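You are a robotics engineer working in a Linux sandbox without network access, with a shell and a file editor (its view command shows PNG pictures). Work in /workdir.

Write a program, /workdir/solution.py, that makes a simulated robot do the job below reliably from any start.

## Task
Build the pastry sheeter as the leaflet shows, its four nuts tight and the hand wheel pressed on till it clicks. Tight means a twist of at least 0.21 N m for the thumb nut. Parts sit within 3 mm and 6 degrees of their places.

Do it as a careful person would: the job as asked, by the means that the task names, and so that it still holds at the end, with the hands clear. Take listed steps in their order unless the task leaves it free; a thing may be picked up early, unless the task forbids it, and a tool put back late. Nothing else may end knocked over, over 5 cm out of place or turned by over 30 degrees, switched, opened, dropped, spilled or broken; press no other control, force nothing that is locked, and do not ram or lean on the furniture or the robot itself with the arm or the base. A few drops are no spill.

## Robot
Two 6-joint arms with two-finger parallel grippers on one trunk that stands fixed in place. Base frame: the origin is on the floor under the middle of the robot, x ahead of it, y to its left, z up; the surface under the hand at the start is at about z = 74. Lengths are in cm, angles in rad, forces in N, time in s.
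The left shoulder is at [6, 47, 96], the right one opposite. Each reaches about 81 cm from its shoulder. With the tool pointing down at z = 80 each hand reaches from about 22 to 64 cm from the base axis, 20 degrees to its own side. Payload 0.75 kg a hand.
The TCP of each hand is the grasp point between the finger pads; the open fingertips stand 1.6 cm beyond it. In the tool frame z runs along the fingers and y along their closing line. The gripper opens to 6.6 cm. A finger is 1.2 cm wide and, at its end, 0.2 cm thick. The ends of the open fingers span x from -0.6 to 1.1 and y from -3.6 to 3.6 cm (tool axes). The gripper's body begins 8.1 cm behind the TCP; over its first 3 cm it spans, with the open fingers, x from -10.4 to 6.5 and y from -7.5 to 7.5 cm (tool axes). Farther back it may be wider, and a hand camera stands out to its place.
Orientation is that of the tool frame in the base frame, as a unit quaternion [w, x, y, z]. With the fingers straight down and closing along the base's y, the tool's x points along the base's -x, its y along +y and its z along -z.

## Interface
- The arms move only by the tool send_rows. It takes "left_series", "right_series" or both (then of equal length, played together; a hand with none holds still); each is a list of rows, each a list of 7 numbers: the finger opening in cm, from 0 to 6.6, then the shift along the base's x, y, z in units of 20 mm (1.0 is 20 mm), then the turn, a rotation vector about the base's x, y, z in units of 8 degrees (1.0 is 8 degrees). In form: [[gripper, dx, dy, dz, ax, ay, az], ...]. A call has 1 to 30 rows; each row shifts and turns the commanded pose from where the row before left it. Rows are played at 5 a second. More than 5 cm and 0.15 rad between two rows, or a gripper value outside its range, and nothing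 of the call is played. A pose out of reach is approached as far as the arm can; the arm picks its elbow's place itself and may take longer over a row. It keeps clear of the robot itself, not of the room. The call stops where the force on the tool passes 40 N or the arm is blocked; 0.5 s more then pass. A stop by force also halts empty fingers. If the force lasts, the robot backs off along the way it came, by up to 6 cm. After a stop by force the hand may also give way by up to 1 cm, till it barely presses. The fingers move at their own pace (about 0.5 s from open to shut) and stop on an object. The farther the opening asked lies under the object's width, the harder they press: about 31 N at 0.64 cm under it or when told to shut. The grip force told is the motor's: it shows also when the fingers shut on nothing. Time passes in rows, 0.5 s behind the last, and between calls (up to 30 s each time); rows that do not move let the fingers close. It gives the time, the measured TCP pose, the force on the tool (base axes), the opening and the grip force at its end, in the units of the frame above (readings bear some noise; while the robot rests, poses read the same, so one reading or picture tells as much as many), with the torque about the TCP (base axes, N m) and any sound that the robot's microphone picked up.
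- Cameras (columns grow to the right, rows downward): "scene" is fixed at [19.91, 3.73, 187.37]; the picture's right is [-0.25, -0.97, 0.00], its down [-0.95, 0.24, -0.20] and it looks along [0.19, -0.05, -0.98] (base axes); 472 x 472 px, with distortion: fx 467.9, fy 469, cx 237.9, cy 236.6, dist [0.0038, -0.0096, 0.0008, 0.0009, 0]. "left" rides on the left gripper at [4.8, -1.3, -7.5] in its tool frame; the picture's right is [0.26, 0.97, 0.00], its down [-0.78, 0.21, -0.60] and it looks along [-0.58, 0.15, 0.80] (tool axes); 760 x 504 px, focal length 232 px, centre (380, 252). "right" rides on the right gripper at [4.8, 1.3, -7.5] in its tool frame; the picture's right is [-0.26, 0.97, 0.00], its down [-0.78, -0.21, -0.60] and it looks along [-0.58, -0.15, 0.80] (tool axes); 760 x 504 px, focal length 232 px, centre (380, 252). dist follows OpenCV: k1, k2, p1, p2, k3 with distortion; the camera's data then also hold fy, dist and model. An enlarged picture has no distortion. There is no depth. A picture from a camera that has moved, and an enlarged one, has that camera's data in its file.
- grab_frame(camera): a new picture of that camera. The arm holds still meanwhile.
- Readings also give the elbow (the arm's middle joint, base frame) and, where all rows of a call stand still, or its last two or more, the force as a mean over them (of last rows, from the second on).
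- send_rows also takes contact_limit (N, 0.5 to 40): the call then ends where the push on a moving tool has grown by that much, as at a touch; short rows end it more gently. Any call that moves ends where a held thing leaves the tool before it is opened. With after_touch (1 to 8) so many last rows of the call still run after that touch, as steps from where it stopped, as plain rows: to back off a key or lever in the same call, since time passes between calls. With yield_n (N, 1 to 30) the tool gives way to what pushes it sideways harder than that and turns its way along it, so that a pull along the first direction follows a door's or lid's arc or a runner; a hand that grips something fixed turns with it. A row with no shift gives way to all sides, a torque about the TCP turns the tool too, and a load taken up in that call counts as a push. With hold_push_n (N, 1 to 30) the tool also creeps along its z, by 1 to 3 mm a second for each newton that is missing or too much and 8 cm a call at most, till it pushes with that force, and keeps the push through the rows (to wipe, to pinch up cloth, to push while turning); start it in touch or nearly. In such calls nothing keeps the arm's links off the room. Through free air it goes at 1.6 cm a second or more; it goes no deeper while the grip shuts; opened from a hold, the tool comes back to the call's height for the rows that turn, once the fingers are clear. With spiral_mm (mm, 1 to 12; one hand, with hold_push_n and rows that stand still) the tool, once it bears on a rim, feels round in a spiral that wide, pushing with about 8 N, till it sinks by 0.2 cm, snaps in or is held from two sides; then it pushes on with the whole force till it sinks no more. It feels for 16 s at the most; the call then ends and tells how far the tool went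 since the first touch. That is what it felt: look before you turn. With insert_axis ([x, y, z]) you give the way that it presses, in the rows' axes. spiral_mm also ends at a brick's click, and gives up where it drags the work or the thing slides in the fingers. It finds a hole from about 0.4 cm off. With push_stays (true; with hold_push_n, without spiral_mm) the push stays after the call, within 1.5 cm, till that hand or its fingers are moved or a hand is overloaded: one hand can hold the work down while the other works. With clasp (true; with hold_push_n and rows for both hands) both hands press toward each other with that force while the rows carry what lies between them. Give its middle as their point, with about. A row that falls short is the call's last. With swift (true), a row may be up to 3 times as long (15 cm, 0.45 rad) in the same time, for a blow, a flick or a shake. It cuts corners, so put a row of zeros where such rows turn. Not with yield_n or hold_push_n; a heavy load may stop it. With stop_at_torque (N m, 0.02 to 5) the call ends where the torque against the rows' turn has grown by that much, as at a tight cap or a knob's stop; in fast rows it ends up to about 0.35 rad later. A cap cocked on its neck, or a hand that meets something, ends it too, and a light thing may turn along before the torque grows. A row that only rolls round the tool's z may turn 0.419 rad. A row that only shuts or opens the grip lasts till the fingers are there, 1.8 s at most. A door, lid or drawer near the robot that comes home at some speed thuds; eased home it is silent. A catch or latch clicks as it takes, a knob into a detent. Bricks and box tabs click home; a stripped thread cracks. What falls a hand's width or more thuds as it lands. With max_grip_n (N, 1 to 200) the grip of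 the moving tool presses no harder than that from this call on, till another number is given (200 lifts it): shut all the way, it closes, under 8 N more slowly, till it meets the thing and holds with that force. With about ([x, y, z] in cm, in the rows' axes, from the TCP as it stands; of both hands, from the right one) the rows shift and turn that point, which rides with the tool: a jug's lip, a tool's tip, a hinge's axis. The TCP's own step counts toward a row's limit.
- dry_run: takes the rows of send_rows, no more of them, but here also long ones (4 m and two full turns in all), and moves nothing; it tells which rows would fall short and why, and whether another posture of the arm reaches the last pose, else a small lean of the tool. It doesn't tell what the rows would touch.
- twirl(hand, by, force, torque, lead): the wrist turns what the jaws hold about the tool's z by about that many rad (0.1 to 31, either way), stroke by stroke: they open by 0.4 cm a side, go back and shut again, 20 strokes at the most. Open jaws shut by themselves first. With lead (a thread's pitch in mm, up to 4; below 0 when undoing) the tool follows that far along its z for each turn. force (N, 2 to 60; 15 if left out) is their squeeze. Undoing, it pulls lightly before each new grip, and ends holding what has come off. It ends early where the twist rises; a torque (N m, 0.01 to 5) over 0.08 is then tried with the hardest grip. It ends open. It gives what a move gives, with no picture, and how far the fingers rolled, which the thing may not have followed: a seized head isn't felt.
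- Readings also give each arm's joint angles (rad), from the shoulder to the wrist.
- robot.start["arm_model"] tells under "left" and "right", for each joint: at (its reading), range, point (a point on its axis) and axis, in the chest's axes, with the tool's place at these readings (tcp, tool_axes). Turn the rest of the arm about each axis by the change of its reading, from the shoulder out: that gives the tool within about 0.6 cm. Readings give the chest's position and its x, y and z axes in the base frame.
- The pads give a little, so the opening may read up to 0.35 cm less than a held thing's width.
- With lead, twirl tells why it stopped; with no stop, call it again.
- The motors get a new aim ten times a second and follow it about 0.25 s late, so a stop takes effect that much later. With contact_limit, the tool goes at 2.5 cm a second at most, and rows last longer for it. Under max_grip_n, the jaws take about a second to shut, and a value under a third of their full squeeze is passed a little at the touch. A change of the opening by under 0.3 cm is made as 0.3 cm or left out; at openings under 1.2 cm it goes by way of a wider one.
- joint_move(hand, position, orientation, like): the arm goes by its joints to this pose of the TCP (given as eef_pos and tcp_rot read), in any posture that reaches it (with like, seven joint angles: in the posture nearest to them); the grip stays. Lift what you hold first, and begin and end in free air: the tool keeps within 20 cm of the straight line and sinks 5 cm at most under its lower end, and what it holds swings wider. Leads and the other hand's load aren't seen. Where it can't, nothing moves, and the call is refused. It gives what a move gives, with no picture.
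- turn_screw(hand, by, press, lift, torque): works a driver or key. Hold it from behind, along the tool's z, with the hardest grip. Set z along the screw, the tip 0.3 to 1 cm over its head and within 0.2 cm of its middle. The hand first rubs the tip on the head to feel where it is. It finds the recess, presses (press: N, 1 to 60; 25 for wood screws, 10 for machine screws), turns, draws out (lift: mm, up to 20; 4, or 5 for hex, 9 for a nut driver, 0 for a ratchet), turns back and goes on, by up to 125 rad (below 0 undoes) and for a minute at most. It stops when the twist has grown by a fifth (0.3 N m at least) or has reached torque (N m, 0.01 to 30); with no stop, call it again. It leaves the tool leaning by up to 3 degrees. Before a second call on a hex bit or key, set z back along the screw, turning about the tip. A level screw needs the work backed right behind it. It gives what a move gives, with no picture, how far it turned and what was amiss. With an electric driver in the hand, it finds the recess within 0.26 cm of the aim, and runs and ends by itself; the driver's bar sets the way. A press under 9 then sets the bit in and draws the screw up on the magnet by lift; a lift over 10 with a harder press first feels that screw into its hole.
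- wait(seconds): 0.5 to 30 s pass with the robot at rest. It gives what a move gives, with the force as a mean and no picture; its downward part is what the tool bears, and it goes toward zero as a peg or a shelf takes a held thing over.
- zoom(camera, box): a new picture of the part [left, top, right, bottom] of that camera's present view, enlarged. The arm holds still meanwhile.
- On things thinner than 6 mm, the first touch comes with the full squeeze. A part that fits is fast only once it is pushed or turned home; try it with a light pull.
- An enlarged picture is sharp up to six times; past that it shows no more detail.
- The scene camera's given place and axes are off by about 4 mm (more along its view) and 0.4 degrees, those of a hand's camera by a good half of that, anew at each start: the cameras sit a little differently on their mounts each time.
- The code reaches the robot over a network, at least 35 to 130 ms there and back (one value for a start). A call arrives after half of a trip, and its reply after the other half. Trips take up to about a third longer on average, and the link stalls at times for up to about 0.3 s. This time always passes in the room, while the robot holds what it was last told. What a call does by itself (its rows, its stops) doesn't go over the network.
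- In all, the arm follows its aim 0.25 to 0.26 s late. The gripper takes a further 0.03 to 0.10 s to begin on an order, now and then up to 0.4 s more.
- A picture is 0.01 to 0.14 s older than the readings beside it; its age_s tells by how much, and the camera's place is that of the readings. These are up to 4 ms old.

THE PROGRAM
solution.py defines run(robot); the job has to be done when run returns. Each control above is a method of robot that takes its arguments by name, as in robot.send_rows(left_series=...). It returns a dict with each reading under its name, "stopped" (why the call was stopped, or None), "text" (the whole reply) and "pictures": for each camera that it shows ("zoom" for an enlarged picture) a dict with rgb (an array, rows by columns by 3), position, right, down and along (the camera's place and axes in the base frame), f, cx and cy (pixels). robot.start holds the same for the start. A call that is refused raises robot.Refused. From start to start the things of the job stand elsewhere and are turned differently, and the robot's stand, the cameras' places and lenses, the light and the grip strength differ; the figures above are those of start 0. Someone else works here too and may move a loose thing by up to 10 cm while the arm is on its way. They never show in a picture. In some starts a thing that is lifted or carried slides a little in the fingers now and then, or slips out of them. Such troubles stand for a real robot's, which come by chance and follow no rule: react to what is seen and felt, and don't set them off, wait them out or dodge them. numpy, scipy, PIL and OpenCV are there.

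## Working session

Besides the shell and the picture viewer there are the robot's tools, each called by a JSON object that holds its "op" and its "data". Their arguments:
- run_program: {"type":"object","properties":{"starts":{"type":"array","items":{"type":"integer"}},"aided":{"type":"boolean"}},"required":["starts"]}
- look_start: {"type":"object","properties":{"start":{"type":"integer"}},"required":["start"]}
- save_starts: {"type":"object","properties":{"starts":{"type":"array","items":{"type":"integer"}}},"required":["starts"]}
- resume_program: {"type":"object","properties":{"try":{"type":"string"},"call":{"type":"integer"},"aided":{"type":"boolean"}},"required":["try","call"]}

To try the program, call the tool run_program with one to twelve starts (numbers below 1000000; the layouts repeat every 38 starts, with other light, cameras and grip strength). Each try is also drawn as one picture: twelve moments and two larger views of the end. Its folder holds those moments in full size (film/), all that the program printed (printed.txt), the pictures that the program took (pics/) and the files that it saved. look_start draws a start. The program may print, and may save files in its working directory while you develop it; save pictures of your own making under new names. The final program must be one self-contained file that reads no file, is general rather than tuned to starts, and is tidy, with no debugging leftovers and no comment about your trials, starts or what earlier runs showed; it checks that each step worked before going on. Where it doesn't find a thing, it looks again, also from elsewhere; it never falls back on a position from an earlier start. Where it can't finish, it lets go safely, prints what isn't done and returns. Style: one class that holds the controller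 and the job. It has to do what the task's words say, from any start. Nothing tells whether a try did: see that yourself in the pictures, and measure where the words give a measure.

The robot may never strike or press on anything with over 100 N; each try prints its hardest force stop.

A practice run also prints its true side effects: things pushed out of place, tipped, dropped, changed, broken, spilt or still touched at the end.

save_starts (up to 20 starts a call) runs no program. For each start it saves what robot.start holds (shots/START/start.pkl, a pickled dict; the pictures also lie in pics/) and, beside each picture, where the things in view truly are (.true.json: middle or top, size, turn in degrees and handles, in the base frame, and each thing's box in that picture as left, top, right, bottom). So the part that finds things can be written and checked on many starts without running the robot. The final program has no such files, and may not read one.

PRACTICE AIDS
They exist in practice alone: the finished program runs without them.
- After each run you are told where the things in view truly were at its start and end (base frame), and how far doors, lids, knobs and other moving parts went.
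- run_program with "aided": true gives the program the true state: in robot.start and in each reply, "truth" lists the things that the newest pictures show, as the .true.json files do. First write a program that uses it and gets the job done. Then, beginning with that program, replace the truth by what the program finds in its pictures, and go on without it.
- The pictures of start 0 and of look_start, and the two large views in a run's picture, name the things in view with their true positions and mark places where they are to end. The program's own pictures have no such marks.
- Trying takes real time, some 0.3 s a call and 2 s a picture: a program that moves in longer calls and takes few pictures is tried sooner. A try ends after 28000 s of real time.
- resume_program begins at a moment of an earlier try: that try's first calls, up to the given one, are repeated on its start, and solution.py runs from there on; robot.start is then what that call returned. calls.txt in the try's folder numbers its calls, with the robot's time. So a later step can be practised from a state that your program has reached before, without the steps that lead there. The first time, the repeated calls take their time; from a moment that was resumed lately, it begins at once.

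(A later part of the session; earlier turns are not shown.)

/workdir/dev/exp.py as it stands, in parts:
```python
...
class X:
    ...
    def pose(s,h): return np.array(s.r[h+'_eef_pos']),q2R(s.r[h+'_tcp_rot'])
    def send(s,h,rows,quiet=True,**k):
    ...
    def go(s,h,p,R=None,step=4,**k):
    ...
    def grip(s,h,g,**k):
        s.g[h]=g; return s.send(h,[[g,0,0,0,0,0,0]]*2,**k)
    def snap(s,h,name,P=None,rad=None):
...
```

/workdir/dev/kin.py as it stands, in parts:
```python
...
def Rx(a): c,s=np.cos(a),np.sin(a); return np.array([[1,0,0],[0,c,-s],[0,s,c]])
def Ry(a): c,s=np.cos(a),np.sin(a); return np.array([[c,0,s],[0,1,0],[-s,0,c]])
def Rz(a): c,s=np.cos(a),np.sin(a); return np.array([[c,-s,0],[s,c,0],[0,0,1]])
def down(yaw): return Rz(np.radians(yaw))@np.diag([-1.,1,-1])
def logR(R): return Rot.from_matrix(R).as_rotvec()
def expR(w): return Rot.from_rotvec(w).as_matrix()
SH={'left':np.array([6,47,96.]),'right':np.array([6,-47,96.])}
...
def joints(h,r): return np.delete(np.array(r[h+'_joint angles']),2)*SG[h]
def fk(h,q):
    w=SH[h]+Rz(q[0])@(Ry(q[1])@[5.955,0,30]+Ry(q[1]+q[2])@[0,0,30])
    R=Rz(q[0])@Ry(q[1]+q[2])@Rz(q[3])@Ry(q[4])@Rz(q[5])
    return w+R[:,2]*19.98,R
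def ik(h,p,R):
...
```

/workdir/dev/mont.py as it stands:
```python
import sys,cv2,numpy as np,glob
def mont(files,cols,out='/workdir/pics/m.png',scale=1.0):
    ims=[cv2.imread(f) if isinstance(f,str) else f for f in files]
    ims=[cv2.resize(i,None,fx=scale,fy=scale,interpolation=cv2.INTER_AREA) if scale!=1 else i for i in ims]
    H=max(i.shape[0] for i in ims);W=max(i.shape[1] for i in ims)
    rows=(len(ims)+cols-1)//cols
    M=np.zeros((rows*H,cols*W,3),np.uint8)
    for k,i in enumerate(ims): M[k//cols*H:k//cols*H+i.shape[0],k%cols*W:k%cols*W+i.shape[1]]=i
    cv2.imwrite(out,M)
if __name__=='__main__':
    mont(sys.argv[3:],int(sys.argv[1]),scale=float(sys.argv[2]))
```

View /workdir/runs/007_start2/film.png

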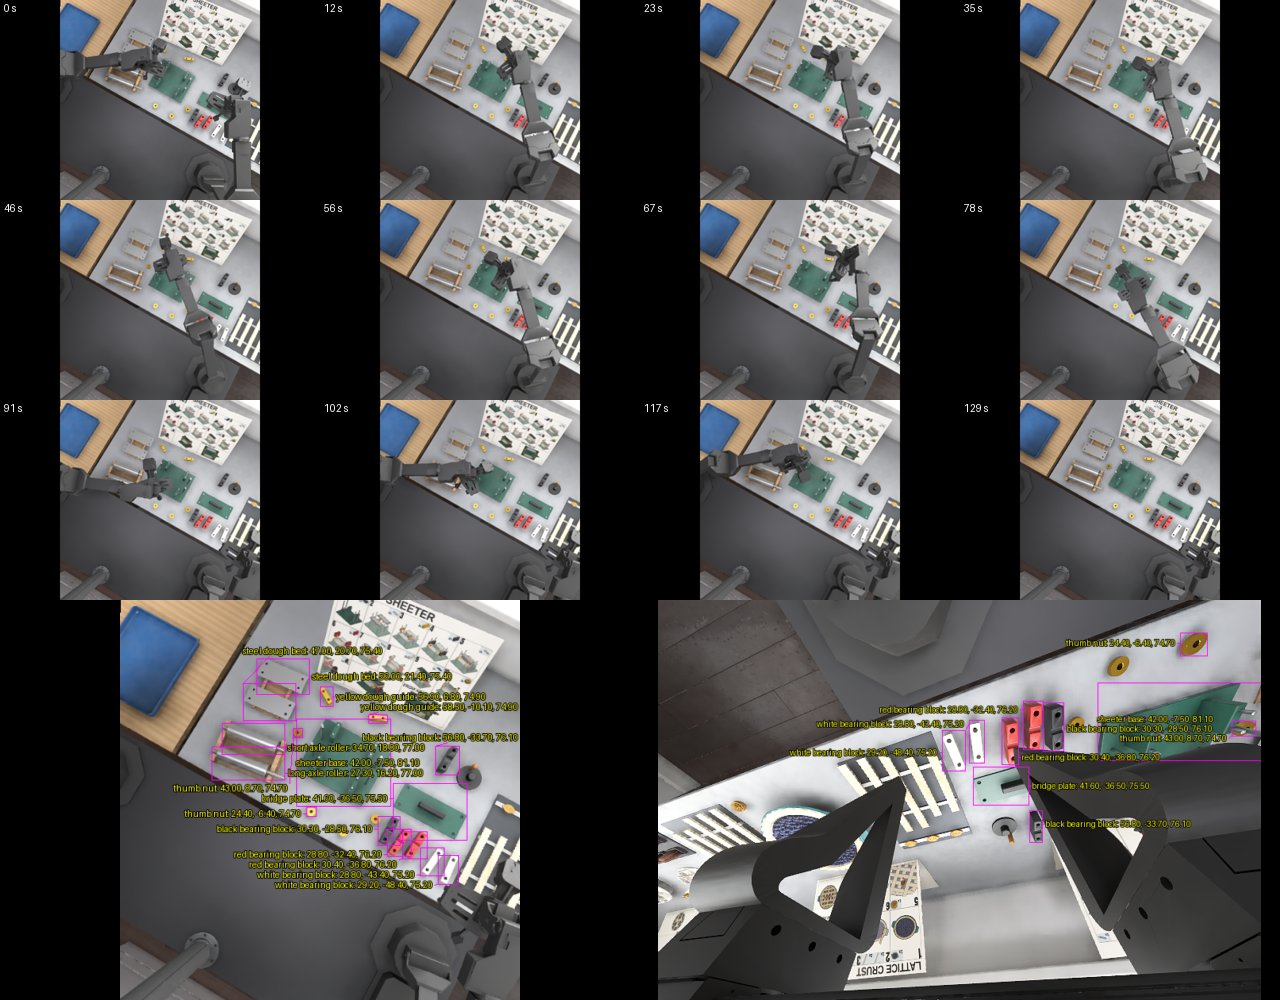

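```bash
cd /workdir; cat >> dev/exp.py <<'E'
    def q(s,h):
        q=joints(h,s.r); p,R=s.pose(h); el=np.array(s.r[h+'_elbow'])
        def f(x):
            a,B=fk(h,x); return np.r_[(a-p)/.012,logR(B@R.T)/.0008,(SH[h]+Rz(x[0])@Ry(x[1])@[5.955,0,30]-el)/.015,(x-q)/.0008]
        r0=f(q); J=np.stack([(f(q+1e-5*e)-r0)/1e-5 for e in np.eye(6)],1)
        return q-np.linalg.lstsq(J,r0,rcond=None)[0]
    def qpath(s,h,qs,**k):
        rows=[]; p,R=s.cmd[h]
        for q in qs:
            a,B=fk(h,q); rows.append([s.g[h],*((a-p)/2),*(np.degrees(logR(B@R.T))/8)]); p,R=a,B
        return s.send(h,rows,**k)
    def gotrue(s,h,p,R,dq,**k):
        return s.go(h,*fk(h,ik(h,p,R)-dq),**k)
E
cat > solution.py <<'E'
import sys; sys.path.insert(0,'/workdir/dev')
from exp import *
def run(robot):
    x=X(robot); log=[]
    x.go('left',[20,45,105],down(0))
    for h,sg in (('right',1),('left',-1)):
        for (r,z,lean) in ((35,95,0),(45,95,0),(52,95,0),(56,95,0),(62,97,30)):
            az=sg*.75; u=np.array([np.cos(az),np.sin(az),0])
            x.go(h,SH[h]*[1,1,0]+r*u+[0,0,z],expR(np.radians(lean)*np.cross(u,[0,0,1]))@down(np.degrees(az)))
            qc=ik(h,*x.cmd[h])
            for d,n in ((-.05,4),(-.004,1),(.05,4),(.004,1),(-.05,1),(.05,1)):
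                qs=[qc+d*(i+1)/n*np.array([.5,1,-.6,1,1,1]) for i in range(n)]; x.qpath(h,qs); qc=qs[-1]
                e1=qc-x.q(h); F=x.r[h+'_wrist_force']
                log.append((h,r,d,n,qc,e1,F))
        x.go(h,[20,-45*sg,105],down(0))
    pickle.dump(log,open('fr.pkl','wb'))
    if abs(robot.start['left_eef_pos'][0]-35.33)>.1: return
    h='right'; dq=np.radians([.05,-.15,.09,.31,-.23,3.09])
    x.gotrue(h,[39.2,-16.3,95],down(0),dq); x.grip(h,3)
    x.gotrue(h,[39.2,-16.3,85],down(0),dq,quiet=False); x.grip(h,0,quiet=False); x.snap(h,'held')
    for i in range(5): x.go(h,x.cmd[h][0]+[-.3,-.4,0],quiet=False,step=.25)
    for i in range(6): x.go(h,x.cmd[h][0]+[0,0,.7],quiet=False,step=.35)
    x.snap(h,'lifted')
    x.go(h,x.cmd[h][0]+[0,0,-4.2],quiet=False,step=.5); x.grip(h,3); x.go(h,x.cmd[h][0]+[0,0,10])
    # gripper portraits
    x.go('right',[32,-8,105],down(0)); x.grip('right',2)
    x.go('left',[26,25,108],down(0))
    x.go('left',[30,16,108],Rx(np.radians(-75))@down(-90),quiet=False)
    for k,yaw in enumerate((0,90)):
        x.go('right',[32,-8,105],down(yaw)); x.snap('left','grip%d'%k,[32,-8,112],14)
E
```

```text
(no output)
```

{"op": "run_program", "data": {"starts": [2,19]}}

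```text
start 2: the program ran to its end; ended at 121 s after 103 calls; force stops 2, the hardest at 54 N; side effects: none; picture: runs/008_start2/film.png
truly, at the start (base frame, cm): sheeter base middle [42.0, -7.5, 81.1], turned -90.0 degrees; black bearing block middle [56.8, -33.7, 76.1], turned 87.0 degrees; black bearing block middle [30.3, -28.5, 76.1], turned 90.0 degrees; red bearing block middle [28.8, -32.4, 76.2], turned -97.0 degrees; red bearing block middle [30.4, -36.8, 76.2], turned -96.0 degrees; white bearing block middle [28.8, -43.4, 75.2], turned -98.0 degrees; white bearing block middle [29.2, -48.4, 75.2], turned -86.0 degrees; long-axle roller middle [27.3, 16.2, 77.0], turned -172.0 degrees; short-axle roller middle [34.7, 18.8, 77.0], turned -172.0 degrees; steel dough bed middle [47.0, 20.7, 75.4], turned -85.0 degrees; yellow dough guide middle [56.9, 6.8, 74.9], turned 149.0 degrees; steel dough bed middle [56.0, 21.4, 75.4], turned -85.0 degrees; yellow dough guide middle [58.5, -10.1, 74.9], turned 21.0 degrees; bridge plate middle [41.6, -36.5, 75.5], turned -90.0 degrees; thumb nut middle [43.0, 8.7, 74.7], turned 109.0 degrees; thumb nut middle [24.4, -6.4, 74.7], turned -180.0 degrees
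truly, at the end (base frame, cm): sheeter base middle [41.7, -8.0, 81.1], turned -91.0 degrees; black bearing block middle [56.8, -33.7, 76.1], turned 87.0 degrees; black bearing block middle [30.3, -28.5, 76.1], turned 90.0 degrees; red bearing block middle [28.8, -32.4, 76.2], turned -97.0 degrees; red bearing block middle [30.4, -36.8, 76.2], turned -96.0 degrees; white bearing block middle [28.8, -43.4, 75.2], turned -98.0 degrees; white bearing block middle [29.2, -48.4, 75.2], turned -86.0 degrees; long-axle roller middle [27.3, 16.2, 77.0], turned -172.0 degrees; short-axle roller middle [34.7, 18.8, 77.0], turned -172.0 degrees; steel dough bed middle [47.0, 20.7, 75.4], turned -85.0 degrees; yellow dough guide middle [56.9, 6.8, 74.9], turned 149.0 degrees; steel dough bed middle [56.0, 21.4, 75.4], turned -85.0 degrees; yellow dough guide middle [58.5, -10.1, 74.9], turned 21.0 degrees; bridge plate middle [41.6, -36.5, 75.5], turned -90.0 degrees; thumb nut middle [24.4, -6.4, 74.7], turned -180.0 degrees; thumb nut middle [23.9, -17.4, 74.7], turned -91.0 degrees
89.6 cmd [ 39.25 -16.43  84.92] err [-0.09 -0.35  0.8 ] [ 0.18 -0.38  0.02] F [1.6, -0.1, 4.8] w 3.0 0.2
90.8 cmd [ 39.25 -16.43  84.92] err [-0.15  0.03  0.66] [ 0.87 -0.7   0.13] F [2.8, 3.4, 6.4] w 0.78 32.8
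91.9 cmd [ 38.95 -16.83  84.92] err [0.15 0.42 0.66] [ 1.   -1.04  0.13] F [12.6, 16.1, 9.6] w 0.78 32.7
92.9 cmd [ 38.65 -17.23  84.92] err [0.42 0.79 0.66] [ 1.59 -1.6   0.14] F [19.7, 22.0, 6.6] w 0.78 32.8
STOPPED stopped in row 2 (right hand): the force on the tool passed its limit at 40 N (the readings are from after the stop); the commanded pose is now the measured one
94.2 cmd [ 38.35 -17.63  84.92] err [0.67 1.21 0.63] [ 2.18 -2.27  0.25] F [-7.6, -6.7, -6.7] w 0.8 33.2
95.2 cmd [ 38.72 -16.82  85.55] err [ 0.31  0.39 -0.01] [0.23 0.01 0.  ] F [15.6, 17.2, 2.4] w 0.8 33.2
96.2 cmd [ 38.42 -17.22  85.55] err [ 0.58  0.76 -0.01] [ 0.82 -0.66  0.01] F [23.8, 22.9, -1.6] w 0.8 32.7
97.5 cmd [ 38.42 -17.22  86.25] err [ 0.56  0.76 -0.71] [ 0.82 -0.66  0.01] F [24.0, 23.8, -12.1] w 0.8 33.0
98.7 cmd [ 38.42 -17.22  86.95] err [ 0.27  0.55 -1.29] [ 0.11 -0.    0.23] F [13.2, 16.4, -17.6] w 0.8 33.2
100.1 cmd [ 38.42 -17.22  87.65] err [-0.21  0.49 -1.81] [-0.49  0.9   0.35] F [11.9, 14.4, -19.3] w 0.59 32.9
101.3 cmd [ 38.42 -17.22  88.35] err [-0.68  0.45 -2.29] [-1.1   1.91  0.58] F [7.0, 13.8, -20.9] w 0.34 33.3
102.5 cmd [ 38.42 -17.22  89.05] err [-1.16  0.4  -2.68] [-1.71  2.92  0.81] F [-1.6, 9.6, -22.1] w 0.04 32.9
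STOPPED stopped in row 3 (right hand): the held thing left the tool; the commanded pose is now the measured one
104.1 cmd [ 38.42 -17.22  89.75] err [-0.79  0.1  -1.69] [-1.45  2.01  0.58] F [-2.9, -2.3, -1.7] w 0.0 25.7
STOPPED stopped in row 9 (right hand): the force on the tool passed its limit at 54 N (the readings are from after the stop); the commanded pose is now the measured one
106.6 cmd [ 37.63 -17.12  83.86] err [-0.06  0.32  3.83] [ 1.3  -1.22  0.11] F [-5.4, -4.6, -2.0] w 0.0 25.4
116.6 cmd [ 30.  16. 108.] err [0.04 0.38 0.93] [ 0.56  1.01 -1.08] F [-13.1, 3.6, -2.3] w 6.59 0.0

start 19: the program ran to its end; ended at 80 s after 73 calls; force stops 0; side effects: none; picture: runs/008_start19/film.png
truly, at the start (base frame, cm): sheeter base middle [42.0, -2.5, 81.1], turned -90.0 degrees; black bearing block middle [26.8, -15.0, 76.1], turned -61.0 degrees; black bearing block middle [28.0, -40.4, 76.1], turned -9.0 degrees; red bearing block middle [27.9, -23.6, 76.2], turned -54.0 degrees; red bearing block middle [27.5, -31.0, 76.2], turned -109.0 degrees; white bearing block middle [56.5, -18.9, 75.2], turned -176.0 degrees; white bearing block middle [36.7, -40.8, 75.2], turned -23.0 degrees; long-axle roller middle [28.0, 26.9, 77.0], turned 178.0 degrees; short-axle roller middle [35.6, 28.1, 77.0], turned 178.0 degrees; steel dough bed middle [44.5, 23.5, 75.4], turned -78.0 degrees; yellow dough guide middle [46.5, -39.1, 74.9], turned -61.0 degrees; steel dough bed middle [53.4, 25.3, 75.4], turned -78.0 degrees; yellow dough guide middle [50.0, -23.5, 74.9], turned 179.0 degrees; bridge plate middle [39.3, -25.0, 75.5], turned 90.0 degrees; thumb nut middle [42.2, 12.2, 74.7], turned 115.0 degrees; thumb nut middle [26.7,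 11.3, 74.7], turned -45.0 degrees
truly, at the end (base frame, cm): sheeter base middle [42.0, -2.5, 81.1], turned -90.0 degrees; black bearing block middle [26.8, -15.0, 76.1], turned -61.0 degrees; black bearing block middle [28.0, -40.4, 76.1], turned -9.0 degrees; red bearing block middle [27.9, -23.6, 76.2], turned -54.0 degrees; red bearing block middle [27.5, -31.0, 76.2], turned -109.0 degrees; white bearing block middle [56.5, -18.9, 75.2], turned -176.0 degrees; white bearing block middle [36.7, -40.8, 75.2], turned -23.0 degrees; long-axle roller middle [28.0, 26.9, 77.0], turned 178.0 degrees; short-axle roller middle [35.6, 28.1, 77.0], turned 178.0 degrees; steel dough bed middle [44.5, 23.5, 75.4], turned -78.0 degrees; yellow dough guide middle [46.5, -39.1, 74.9], turned -61.0 degrees; steel dough bed middle [53.4, 25.3, 75.4], turned -78.0 degrees; yellow dough guide middle [50.0, -23.5, 74.9], turned 179.0 degrees; bridge plate middle [39.3, -25.0, 75.5], turned 90.0 degrees; thumb nut middle [42.2, 12.2, 74.7], turned 115.0 degrees; thumb nut middle [26.7, 11.3, 74.7], turned -45.0 degrees
```

```bash
cd /workdir; python3 - <<'E'
import pickle,numpy as np
np.set_printoptions(precision=1,suppress=True,linewidth=200)
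for s in (2,19):
    L=pickle.load(open(f'runs/008_start{s}/fr.pkl','rb'))
    for i in range(0,len(L),6):
        e=np.array([l[5] for l in L[i:i+6]])*1000
        print(s,L[i][0],L[i][1],'q3 %.2f'%L[i][4][2],'half',(e[3]-e[1])/2,'mid',(e[3]+e[1])/2,'F',[int(np.linalg.norm(l[6])) for l in L[i:i+6]])
        if i in(6,12) and s==2: print(e)
E
```

```text
2 right 35 q3 1.93 half [ 1.7 17.  -8.   5.1  5.6  2. ] mid [ 4.5 -2.2 -5.9 -8.7  0.5  5.8] F [15, 15, 13, 10, 15, 13]
2 right 45 q3 1.49 half [ 0.8 22.8 -7.8  3.3  3.5  1.3] mid [  2.9  -8.2 -13.4  -5.9   8.1   5.2] F [19, 19, 17, 16, 19, 17]
[[  3.  -29.3  -6.5 -14.7   4.7   7.5]
 [  2.1 -30.9  -5.6  -9.2   4.6   3.9]
 [  3.   11.8 -18.2  -1.3   7.4   2.6]
 [  3.7  14.6 -21.1  -2.5  11.7   6.5]
 [  0.  -26.4  -3.5 -14.1  -3.    2. ]
 [  5.   15.1 -21.1   1.9  13.4   8.6]]
2 right 52 q3 1.06 half [  3.6  25.8 -10.    2.    7.9   3.5] mid [  4.3 -12.  -18.9  -9.2  11.    6.1] F [26, 8, 18, 21, 19, 23]
[[ -0.5 -35.2 -10.   -7.7   7.    1.9]
 [  0.8 -37.9  -8.9 -11.2   3.1   2.5]
 [  6.3  11.9 -26.   -5.4  19.2   6.1]
 [  7.9  13.8 -28.8  -7.2  19.    9.6]
 [  1.9 -35.9   0.8 -12.7  -1.6  -0. ]
 [  5.5   7.4 -20.2   0.3  12.5   6.1]]
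2 right 56 q3 0.67 half [ 2.3 24.  -6.8  3.3  3.   3.6] mid [  2.4  -6.9 -31.5  -8.4  17.7   1. ] F [12, 35, 29, 8, 22, 31]
2 right 62 q3 1.08 half [ 2.4 23.5 -6.9  2.9  4.5  4.2] mid [  2.4 -17.6 -15.7 -10.5   6.7   7.7] F [28, 24, 22, 22, 26, 22]
2 left 35 q3 1.93 half [  2.3  18.9 -10.    3.7   5.    3.3] mid [-16.3   2.4  16.1  24.4 -31.6 -24.1] F [17, 16, 15, 15, 16, 14]
2 left 45 q3 1.49 half [ 4.8 19.3 -7.  -1.4  3.8  2.8] mid [-11.4  -3.2   6.9  24.1 -22.1 -14.6] F [21, 21, 17, 20, 21, 20]
2 left 52 q3 1.06 half [  3.5  25.5 -10.8  -0.1   6.    5.1] mid [-10.2 -10.3   8.2  22.8 -17.   -8.4] F [29, 27, 26, 15, 29, 18]
2 left 56 q3 0.67 half [  2.8  26.8 -15.    2.7  12.2   3. ] mid [ -9.6 -18.1  25.9  21.9 -27.   -4.5] F [18, 19, 11, 11, 39, 34]
2 left 62 q3 1.08 half [  3.1  25.9 -11.2   1.5   3.3   5.9] mid [-10.1 -13.6   7.6  33.5 -21.4 -28.1] F [25, 28, 26, 26, 27, 26]
19 right 35 q3 1.93 half [ 2.  13.8 -9.2  4.6  5.1  0.7] mid [ 10.8   0.6   0.4 -18.3 -13.   17.6] F [15, 16, 15, 14, 15, 14]
19 right 45 q3 1.49 half [  3.4  19.9 -10.2   1.8   5.6   5.4] mid [  4.9  -6.3  -0.9 -14.1  -8.3  10.5] F [20, 21, 19, 15, 14, 14]
19 right 52 q3 1.06 half [  2.3  22.  -10.9   3.7   6.3   3.1] mid [  2.9 -12.7  -3.6 -14.1  -6.5   5.2] F [22, 28, 25, 26, 29, 20]
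19 right 56 q3 0.67 half [  2.3  24.4 -11.4   5.2   8.7   4.3] mid [  5.6 -20.4   0.9 -17.5  -6.6   8.2] F [22, 29, 11, 31, 33, 33]
19 right 62 q3 1.08 half [ 1.7 23.  -9.3  5.1  4.5  0.9] mid [  5.4 -23.4   4.1 -22.8  -8.2  21.5] F [29, 20, 24, 25, 27, 25]
19 left 35 q3 1.93 half [ 3.6 15.8 -6.9  4.2  3.4  5.4] mid [-10.5  -3.   10.6  16.4 -20.2 -15.1] F [15, 10, 13, 13, 14, 13]
19 left 45 q3 1.49 half [ 0.7 20.4 -9.6  3.2  3.8  3.1] mid [ -9.2  -6.1   3.2  21.2 -13.  -11.1] F [19, 17, 18, 18, 19, 17]
19 left 52 q3 1.06 half [ 1.8 16.6 -1.1  3.4 -2.3  2.3] mid [ -8.2 -19.7  16.6  20.8 -17.6  -8.3] F [27, 25, 24, 24, 27, 18]
19 left 56 q3 0.67 half [ 2.8 22.6 -6.5  3.4  2.9  5. ] mid [ -7.1 -28.9  27.9  20.  -22.7  -4.3] F [11, 8, 20, 31, 31, 28]
19 left 62 q3 1.08 half [ 1.8 20.3 -7.6  3.7  4.   0.3] mid [ -7.8 -16.3   4.7  29.6 -10.6 -22.8] F [16, 27, 22, 24, 27, 16]
```

```bash
cd /workdir; python3 dev/mont.py 2 1 runs/008_start2/grip?.png
cat > solution.py <<'E'
import sys; sys.path.insert(0,'/workdir/dev')
from exp import *
def run(robot):
    x=X(robot)
    def rep(t):
        for h in SH:
            pm,Rm=x.pose(h); p,R=x.cmd[h]; print(t,h,'err',pm-p,np.degrees(logR(Rm@R.T)),((ik(h,p,R)-x.q(h))*1000).round(),x.r[h+'_wrist_force'])
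    def wig(h):
        qc=ik(h,*x.cmd[h]); e=[]
        for d in (-.06,.06):
            qs=[qc+d*(i+1)/5*np.array([.5,1,-.6,1,1,1]) for i in range(5)]; x.qpath(h,qs); qc=qs[-1]; e.append(qc-x.q(h))
        print('  wig',h,'mid',((e[0]+e[1])*500).round(),'half',((e[1]-e[0])*500).round())
    def jm(h,p,R):
        q=Rot.from_matrix(R).as_quat(); x.r=robot.joint_move(hand=h,position=list(map(float,p)),orientation=[q[3],*q[:3]]); x.cmd[h]=(np.array(p,float),R); print('jm',x.r['clock'],x.r['stopped'])
    h='right'
    print(robot.start['right_tcp_rot'],robot.start['left_tcp_rot'])
    x.go(h,[35,-25,100],down(0)); wig(h)
    x.go(h,[35,-25,100],down(90)); wig(h)
    x.go(h,[35,-25,100],down(0)); wig(h)
    x.go('left',[30,25,100],down(0)); wig('left'); wig(h)
    jm(h,[35,-24,100],down(0)); wig(h)
    x.go(h,[35,-25,100],down(90)); wig(h)
    x.go(h,[35,-25,100],down(0)); wig(h)
    wig('left'); wig(h); wig('left'); wig(h)
    dq=np.radians([.05,-.15,.09,.31,-.23,3.09])
    x.grip(h,0); x.gotrue(h,[42,-20.5,95],down(90),dq); x.gotrue(h,[42,-20.5,84],down(90),dq)
    x.go(h,x.cmd[h][0]+[0,0,-2],quiet=False)
    x.snap(h,'a')
    R=expR([np.radians(0),0,0])@down(90)
    x.gotrue(h,[42,-23,95],R,dq); x.gotrue(h,[36,-21,95],down(0),dq); x.gotrue(h,[36,-21,76],down(0),dq,quiet=False)
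    x.go(h,x.cmd[h][0]+[0,0,-.3],quiet=False)
    for i in range(12):
        r=x.go(h,x.cmd[h][0]+[-.3,.5,0],quiet=False,step=.3)
        if r['stopped']: break
    x.go(h,x.cmd[h][0]+[0,-2,0]); x.go(h,x.cmd[h][0]+[0,0,20])
E
```

```text
(no output)
```

View /workdir/pics/m.png

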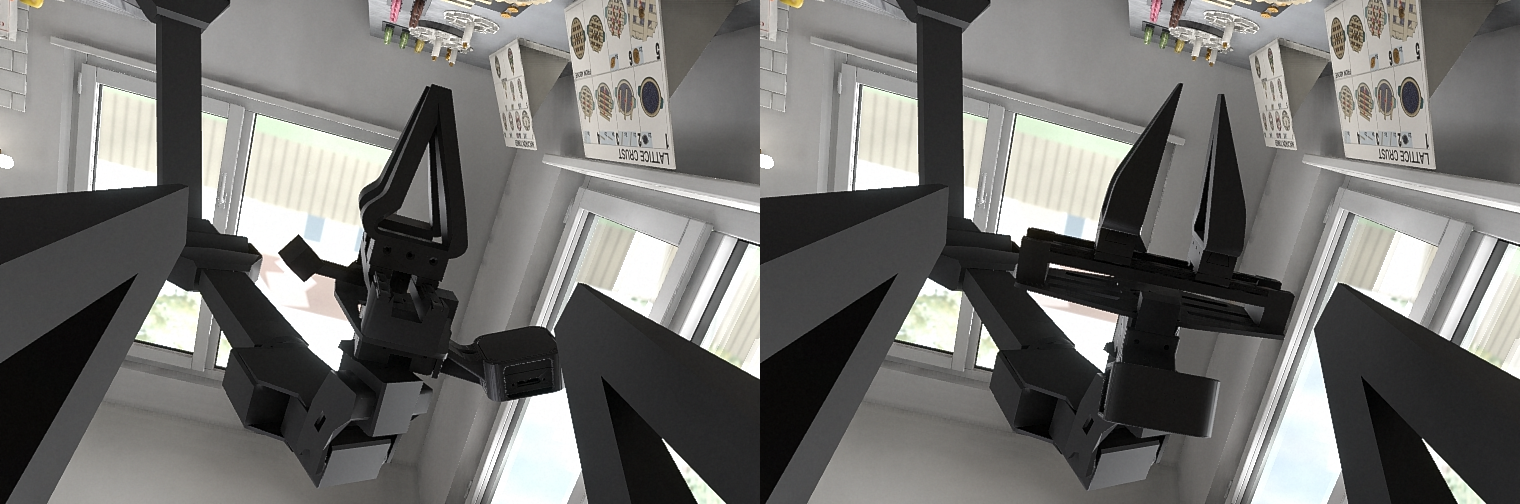

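```bash
cd /workdir; python3 - <<'E'
s=open('solution.py').read()
a=s.index("    x.grip(h,0); x.gotrue(h,[42,-20.5,95]"); b=s.index("    x.go(h,x.cmd[h][0]+[0,0,-.3]")
s=s[:a]+"    R=Rx(np.radians(25))@down(0); x.grip(h,0); x.gotrue(h,[40,-21,95],R,dq); x.gotrue(h,[40,-21,77],R,dq,quiet=False); x.go(h,x.cmd[h][0]+[0,0,-1.3],quiet=False)\n"+s[b:]
open('solution.py','w').write(s)
E
```

```text
(no output)
```

{"op": "run_program", "data": {"starts": [2]}}

```text
start 2: the program ran to its end; ended at 72 s after 46 calls; force stops 1, the hardest at 46 N; side effects: none; picture: runs/009_start2/film.png
truly, at the start (base frame, cm): sheeter base middle [42.0, -7.5, 81.1], turned -90.0 degrees; black bearing block middle [56.8, -33.7, 76.1], turned 87.0 degrees; black bearing block middle [30.3, -28.5, 76.1], turned 90.0 degrees; red bearing block middle [28.8, -32.4, 76.2], turned -97.0 degrees; red bearing block middle [30.4, -36.8, 76.2], turned -96.0 degrees; white bearing block middle [28.8, -43.4, 75.2], turned -98.0 degrees; white bearing block middle [29.2, -48.4, 75.2], turned -86.0 degrees; long-axle roller middle [27.3, 16.2, 77.0], turned -172.0 degrees; short-axle roller middle [34.7, 18.8, 77.0], turned -172.0 degrees; steel dough bed middle [47.0, 20.7, 75.4], turned -85.0 degrees; yellow dough guide middle [56.9, 6.8, 74.9], turned 149.0 degrees; steel dough bed middle [56.0, 21.4, 75.4], turned -85.0 degrees; yellow dough guide middle [58.5, -10.1, 74.9], turned 21.0 degrees; bridge plate middle [41.6, -36.5, 75.5], turned -90.0 degrees; thumb nut middle [43.0, 8.7, 74.7], turned 109.0 degrees; thumb nut middle [24.4, -6.4, 74.7], turned -180.0 degrees
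truly, at the end (base frame, cm): sheeter base middle [42.0, -7.3, 81.1], turned -90.0 degrees; black bearing block middle [56.8, -33.7, 76.1], turned 87.0 degrees; black bearing block middle [30.3, -28.5, 76.1], turned 90.0 degrees; red bearing block middle [28.8, -32.4, 76.2], turned -97.0 degrees; red bearing block middle [30.4, -36.8, 76.2], turned -96.0 degrees; white bearing block middle [28.8, -43.4, 75.2], turned -98.0 degrees; white bearing block middle [29.2, -48.4, 75.2], turned -86.0 degrees; long-axle roller middle [27.3, 16.2, 77.0], turned -172.0 degrees; short-axle roller middle [34.7, 18.8, 77.0], turned -172.0 degrees; steel dough bed middle [47.0, 20.7, 75.4], turned -85.0 degrees; yellow dough guide middle [56.9, 6.8, 74.9], turned 149.0 degrees; steel dough bed middle [56.0, 21.4, 75.4], turned -85.0 degrees; yellow dough guide middle [58.5, -10.1, 74.9], turned 21.0 degrees; bridge plate middle [41.6, -36.5, 75.5], turned -90.0 degrees; thumb nut middle [43.0, 8.7, 74.7], turned 109.0 degrees; thumb nut middle [24.4, -6.4, 74.7], turned -180.0 degrees
[-0.005, -0.001, 1.0, -0.003] [-0.003, 0.001, 1.0, 0.007]
  wig right mid [-1. -6. -3.  2. -0. -1.] half [ 3. 16. -6.  5.  2.  1.]
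  wig right mid [ 12. -16.   8. -17. -15.  17.] half [  4.  19. -11.   3.   9.   7.]
  wig right mid [-1. -5. -3.  3.  1. -3.] half [ 2. 18. -9.  6.  4.  0.]
  wig left mid [ -5.   8.  13.   6. -20.  -2.] half [  4.  17. -10.   3.   6.   4.]
  wig right mid [-1. -3. -9.  3.  5. -0.] half [ 2. 19. -8.  5.  3. -0.]
jm 26.1 None
  wig right mid [ -0. -19.  -4.  -1.  -3.   4.] half [ 4. 17. -7.  3.  4.  5.]
  wig right mid [ -0. -18.  -7.   0.   0.   0.] half [ 2. 17. -7.  5.  4. -0.]
  wig right mid [  0. -17.  -5.   0.  -2.  -1.] half [  3.  21. -12.   5.   7.   2.]
  wig left mid [ -5.   8.  11.   7. -16.  -6.] half [ 4. 15. -7.  3.  4.  5.]
  wig right mid [ -1. -17.  -8.   0.   2.  -1.] half [  3.  20. -11.   2.   6.   2.]
  wig left mid [ -4.   6.  12.   5. -15.  -3.] half [  2.  17. -10.   6.   7.  -1.]
  wig right mid [  1. -19.  -5.  -1.  -0.   3.] half [ 3. 17. -7.  1.  3.  6.]
59.3 cmd [ 39.95 -21.06  76.91] err [-0.13  0.1   0.01] [-0.24  0.22  0.46] F [2.5, 1.5, 5.0] w 0.0 25.9
60.1 cmd [ 39.95 -21.06  75.61] err [-0.24 -0.01 -0.13] [-0.38  0.55  0.53] F [-4.9, -2.7, 10.2] w 0.0 25.7
60.9 cmd [ 39.95 -21.06  75.31] err [-0.22  0.    0.16] [-0.13  0.42  0.62] F [-5.9, -5.9, 15.6] w 0.0 25.7
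61.9 cmd [ 39.65 -20.56  75.31] err [ 0.1  -0.49  0.16] [-0.13  0.49  0.29] F [-4.1, -11.0, 19.4] w 0.0 26.2
62.9 cmd [ 39.35 -20.06  75.31] err [ 0.41 -0.97  0.15] [-0.26  0.45 -0.08] F [0.0, -17.2, 22.6] w 0.0 25.2
63.9 cmd [ 39.05 -19.56  75.31] err [ 0.71 -1.3   0.13] [-0.36  0.15 -0.85] F [0.5, -16.8, 19.9] w 0.0 25.9
64.9 cmd [ 38.75 -19.06  75.31] err [ 1.03 -1.53  0.16] [-0.35  0.02 -1.35] F [0.7, -20.6, 21.6] w 0.0 25.3
65.9 cmd [ 38.45 -18.56  75.31] err [ 1.14 -1.59  0.14] [-0.45 -0.36 -1.2 ] F [1.5, -23.3, 16.5] w 0.0 26.1
66.9 cmd [ 38.15 -18.06  75.31] err [ 1.45 -2.08  0.14] [-0.45 -0.36 -1.2 ] F [0.2, -29.8, 19.1] w 0.0 25.4
67.9 cmd [ 37.85 -17.56  75.31] err [ 1.76 -2.58  0.13] [-0.45 -0.34 -1.31] F [5.7, -33.5, 19.2] w 0.0 25.8
STOPPED stopped in row 2 (right hand): the force on the tool passed its limit at 46 N (the readings are from after the stop); the commanded pose is now the measured one
69.0 cmd [ 37.55 -17.06  75.31] err [ 2.03 -2.94  0.31] [-0.34 -0.5  -1.11] F [-2.8, -0.2, 0.9] w 0.0 0.1
```

```bash
cd /workdir; head -20 runs/009_start2/printed.txt
```

```text
[-0.005, -0.001, 1.0, -0.003] [-0.003, 0.001, 1.0, 0.007]
  wig right mid [-1. -6. -3.  2. -0. -1.] half [ 3. 16. -6.  5.  2.  1.]
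  wig right mid [ 12. -16.   8. -17. -15.  17.] half [  4.  19. -11.   3.   9.   7.]
  wig right mid [-1. -5. -3.  3.  1. -3.] half [ 2. 18. -9.  6.  4.  0.]
  wig left mid [ -5.   8.  13.   6. -20.  -2.] half [  4.  17. -10.   3.   6.   4.]
  wig right mid [-1. -3. -9.  3.  5. -0.] half [ 2. 19. -8.  5.  3. -0.]
jm 26.1 None
  wig right mid [ -0. -19.  -4.  -1.  -3.   4.] half [ 4. 17. -7.  3.  4.  5.]
  wig right mid [ -0. -18.  -7.   0.   0.   0.] half [ 2. 17. -7.  5.  4. -0.]
  wig right mid [  0. -17.  -5.   0.  -2.  -1.] half [  3.  21. -12.   5.   7.   2.]
  wig left mid [ -5.   8.  11.   7. -16.  -6.] half [ 4. 15. -7.  3.  4.  5.]
  wig right mid [ -1. -17.  -8.   0.   2.  -1.] half [  3.  20. -11.   2.   6.   2.]
  wig left mid [ -4.   6.  12.   5. -15.  -3.] half [  2.  17. -10.   6.   7.  -1.]
  wig right mid [  1. -19.  -5.  -1.  -0.   3.] half [ 3. 17. -7.  1.  3.  6.]
59.3 cmd [ 39.95 -21.06  76.91] err [-0.13  0.1   0.01] [-0.24  0.22  0.46] F [2.5, 1.5, 5.0] w 0.0 25.9
60.1 cmd [ 39.95 -21.06  75.61] err [-0.24 -0.01 -0.13] [-0.38  0.55  0.53] F [-4.9, -2.7, 10.2] w 0.0 25.7
60.9 cmd [ 39.95 -21.06  75.31] err [-0.22  0.    0.16] [-0.13  0.42  0.62] F [-5.9, -5.9, 15.6] w 0.0 25.7
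61.9 cmd [ 39.65 -20.56  75.31] err [ 0.1  -0.49  0.16] [-0.13  0.49  0.29] F [-4.1, -11.0, 19.4] w 0.0 26.2
62.9 cmd [ 39.35 -20.06  75.31] err [ 0.41 -0.97  0.15] [-0.26  0.45 -0.08] F [0.0, -17.2, 22.6] w 0.0 25.2
63.9 cmd [ 39.05 -19.56  75.31] err [ 0.71 -1.3   0.13] [-0.36  0.15 -0.85] F [0.5, -16.8, 19.9] w 0.0 25.9
```

```bash
cd /workdir; cat >> dev/exp.py <<'E'
    def jm(s,h,p,R):
        q=Rot.from_matrix(R).as_quat(); s.r=s.robot.joint_move(hand=h,position=list(map(float,p)),orientation=[q[3],*q[:3]]); s.cmd[h]=(np.array(p,float),R)
E
cat > solution.py <<'E'
import sys; sys.path.insert(0,'/workdir/dev')
from exp import *
def run(robot):
    x=X(robot); h='right'
    x.jm('left',[30,30,100],down(0)); x.jm(h,[38,-25,100],down(0))
    dq=np.radians([.05,-.15,.09,.31,-.23,3.09])
    R=Rx(np.radians(25))@down(0); x.grip(h,0); x.gotrue(h,[46,-21,95],R,dq); x.gotrue(h,[46,-21,78],R,dq,quiet=False); x.go(h,x.cmd[h][0]+[0,0,-1.7],quiet=False,step=.4)
    x.snap(h,'a')
    for i in range(18):
        r=x.go(h,x.cmd[h][0]+[-.25,.45,0],quiet=False,step=.3)
        if r['stopped']: break
    x.go(h,x.cmd[h][0]+[0,-2,0]); x.go(h,x.cmd[h][0]+[0,0,20])
E
```

```text
(no output)
```

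{"op": "run_program", "data": {"starts": [2]}}

```text
start 2: the program ran to its end; ended at 26 s after 22 calls; force stops 1, the hardest at 40 N; side effects: none; picture: runs/010_start2/film.png
truly, at the start (base frame, cm): sheeter base middle [42.0, -7.5, 81.1], turned -90.0 degrees; black bearing block middle [56.8, -33.7, 76.1], turned 87.0 degrees; black bearing block middle [30.3, -28.5, 76.1], turned 90.0 degrees; red bearing block middle [28.8, -32.4, 76.2], turned -97.0 degrees; red bearing block middle [30.4, -36.8, 76.2], turned -96.0 degrees; white bearing block middle [28.8, -43.4, 75.2], turned -98.0 degrees; white bearing block middle [29.2, -48.4, 75.2], turned -86.0 degrees; long-axle roller middle [27.3, 16.2, 77.0], turned -172.0 degrees; short-axle roller middle [34.7, 18.8, 77.0], turned -172.0 degrees; steel dough bed middle [47.0, 20.7, 75.4], turned -85.0 degrees; yellow dough guide middle [56.9, 6.8, 74.9], turned 149.0 degrees; steel dough bed middle [56.0, 21.4, 75.4], turned -85.0 degrees; yellow dough guide middle [58.5, -10.1, 74.9], turned 21.0 degrees; bridge plate middle [41.6, -36.5, 75.5], turned -90.0 degrees; thumb nut middle [43.0, 8.7, 74.7], turned 109.0 degrees; thumb nut middle [24.4, -6.4, 74.7], turned -180.0 degrees
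truly, at the end (base frame, cm): sheeter base middle [42.1, -7.3, 81.1], turned -89.0 degrees; black bearing block middle [56.8, -33.7, 76.1], turned 87.0 degrees; black bearing block middle [30.3, -28.5, 76.1], turned 90.0 degrees; red bearing block middle [28.8, -32.4, 76.2], turned -97.0 degrees; red bearing block middle [30.4, -36.8, 76.2], turned -96.0 degrees; white bearing block middle [28.8, -43.4, 75.2], turned -98.0 degrees; white bearing block middle [29.2, -48.4, 75.2], turned -86.0 degrees; long-axle roller middle [27.3, 16.2, 77.0], turned -172.0 degrees; short-axle roller middle [34.7, 18.8, 77.0], turned -172.0 degrees; steel dough bed middle [47.0, 20.7, 75.4], turned -85.0 degrees; yellow dough guide middle [56.9, 6.8, 74.9], turned 149.0 degrees; steel dough bed middle [56.0, 21.4, 75.4], turned -85.0 degrees; yellow dough guide middle [58.5, -10.1, 74.9], turned 21.0 degrees; bridge plate middle [41.6, -36.5, 75.5], turned -90.0 degrees; thumb nut middle [43.0, 8.7, 74.7], turned 109.0 degrees; thumb nut middle [24.4, -6.4, 74.7], turned -180.0 degrees
7.8 cmd [ 45.95 -21.09  77.89] err [ 0.01  0.04 -0.13] [-0.21  0.51  0.2 ] F [3.1, 0.1, 4.6] w 0.0 25.7
9.4 cmd [ 45.95 -21.09  76.19] err [-0.13 -0.02 -0.18] [-0.21  0.63  0.22] F [0.7, 0.5, 6.8] w 0.0 26.4
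10.5 cmd [ 45.7  -20.64  76.19] err [ 0.04 -0.19 -0.18] [-0.21  0.38  0.29] F [1.6, -0.6, 5.3] w 0.0 25.3
11.6 cmd [ 45.45 -20.19  76.19] err [ 0.08 -0.22 -0.2 ] [-0.2   0.27  0.26] F [4.3, 0.2, 5.0] w 0.0 25.2
12.7 cmd [ 45.2  -19.74  76.19] err [ 0.28 -0.52 -0.24] [-0.2   0.29  0.15] F [4.1, -2.6, 5.7] w 0.0 25.8
13.7 cmd [ 44.95 -19.29  76.19] err [ 0.53 -0.98 -0.27] [-0.31  0.34 -0.07] F [4.1, -7.5, 7.3] w 0.0 26.0
14.7 cmd [ 44.7  -18.84  76.19] err [ 0.78 -1.4  -0.33] [-0.31  0.11 -0.12] F [5.3, -13.2, 9.3] w 0.0 25.9
15.7 cmd [ 44.45 -18.39  76.19] err [ 0.98 -1.89 -0.41] [-0.42  0.21 -0.57] F [5.3, -17.1, 9.3] w 0.0 25.8
16.7 cmd [ 44.2  -17.94  76.19] err [ 1.23 -2.33 -0.47] [-0.54 -0.06 -0.98] F [7.9, -19.9, 9.2] w 0.0 26.0
17.7 cmd [ 43.95 -17.49  76.19] err [ 1.48 -2.78 -0.49] [-0.54 -0.03 -1.1 ] F [3.7, -27.1, 11.5] w 0.0 25.8
18.7 cmd [ 43.7  -17.04  76.19] err [ 1.74 -3.24 -0.5 ] [-0.65 -0.04 -1.1 ] F [3.5, -29.3, 10.6] w 0.0 25.8
19.7 cmd [ 43.45 -16.59  76.19] err [ 2.02 -3.7  -0.51] [-0.65 -0.15 -1.12] F [3.5, -33.2, 10.8] w 0.0 25.9
20.7 cmd [ 43.2  -16.14  76.19] err [ 2.31 -4.18 -0.52] [-0.76 -0.31 -0.92] F [2.3, -36.6, 13.2] w 0.0 25.5
21.7 cmd [ 42.95 -15.69  76.19] err [ 2.57 -4.5  -0.56] [-0.87  0.1  -2.83] F [3.0, -37.4, 10.7] w 0.0 25.8
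STOPPED stopped in row 2 (right hand): the force on the tool passed its limit at 40 N (the readings are from after the stop); the commanded pose is now the measured one
22.8 cmd [ 42.7  -15.24  76.19] err [ 2.86 -4.94 -0.51] [-0.75 -0.01 -2.85] F [2.5, 0.3, -0.3] w 0.0 0.1
```

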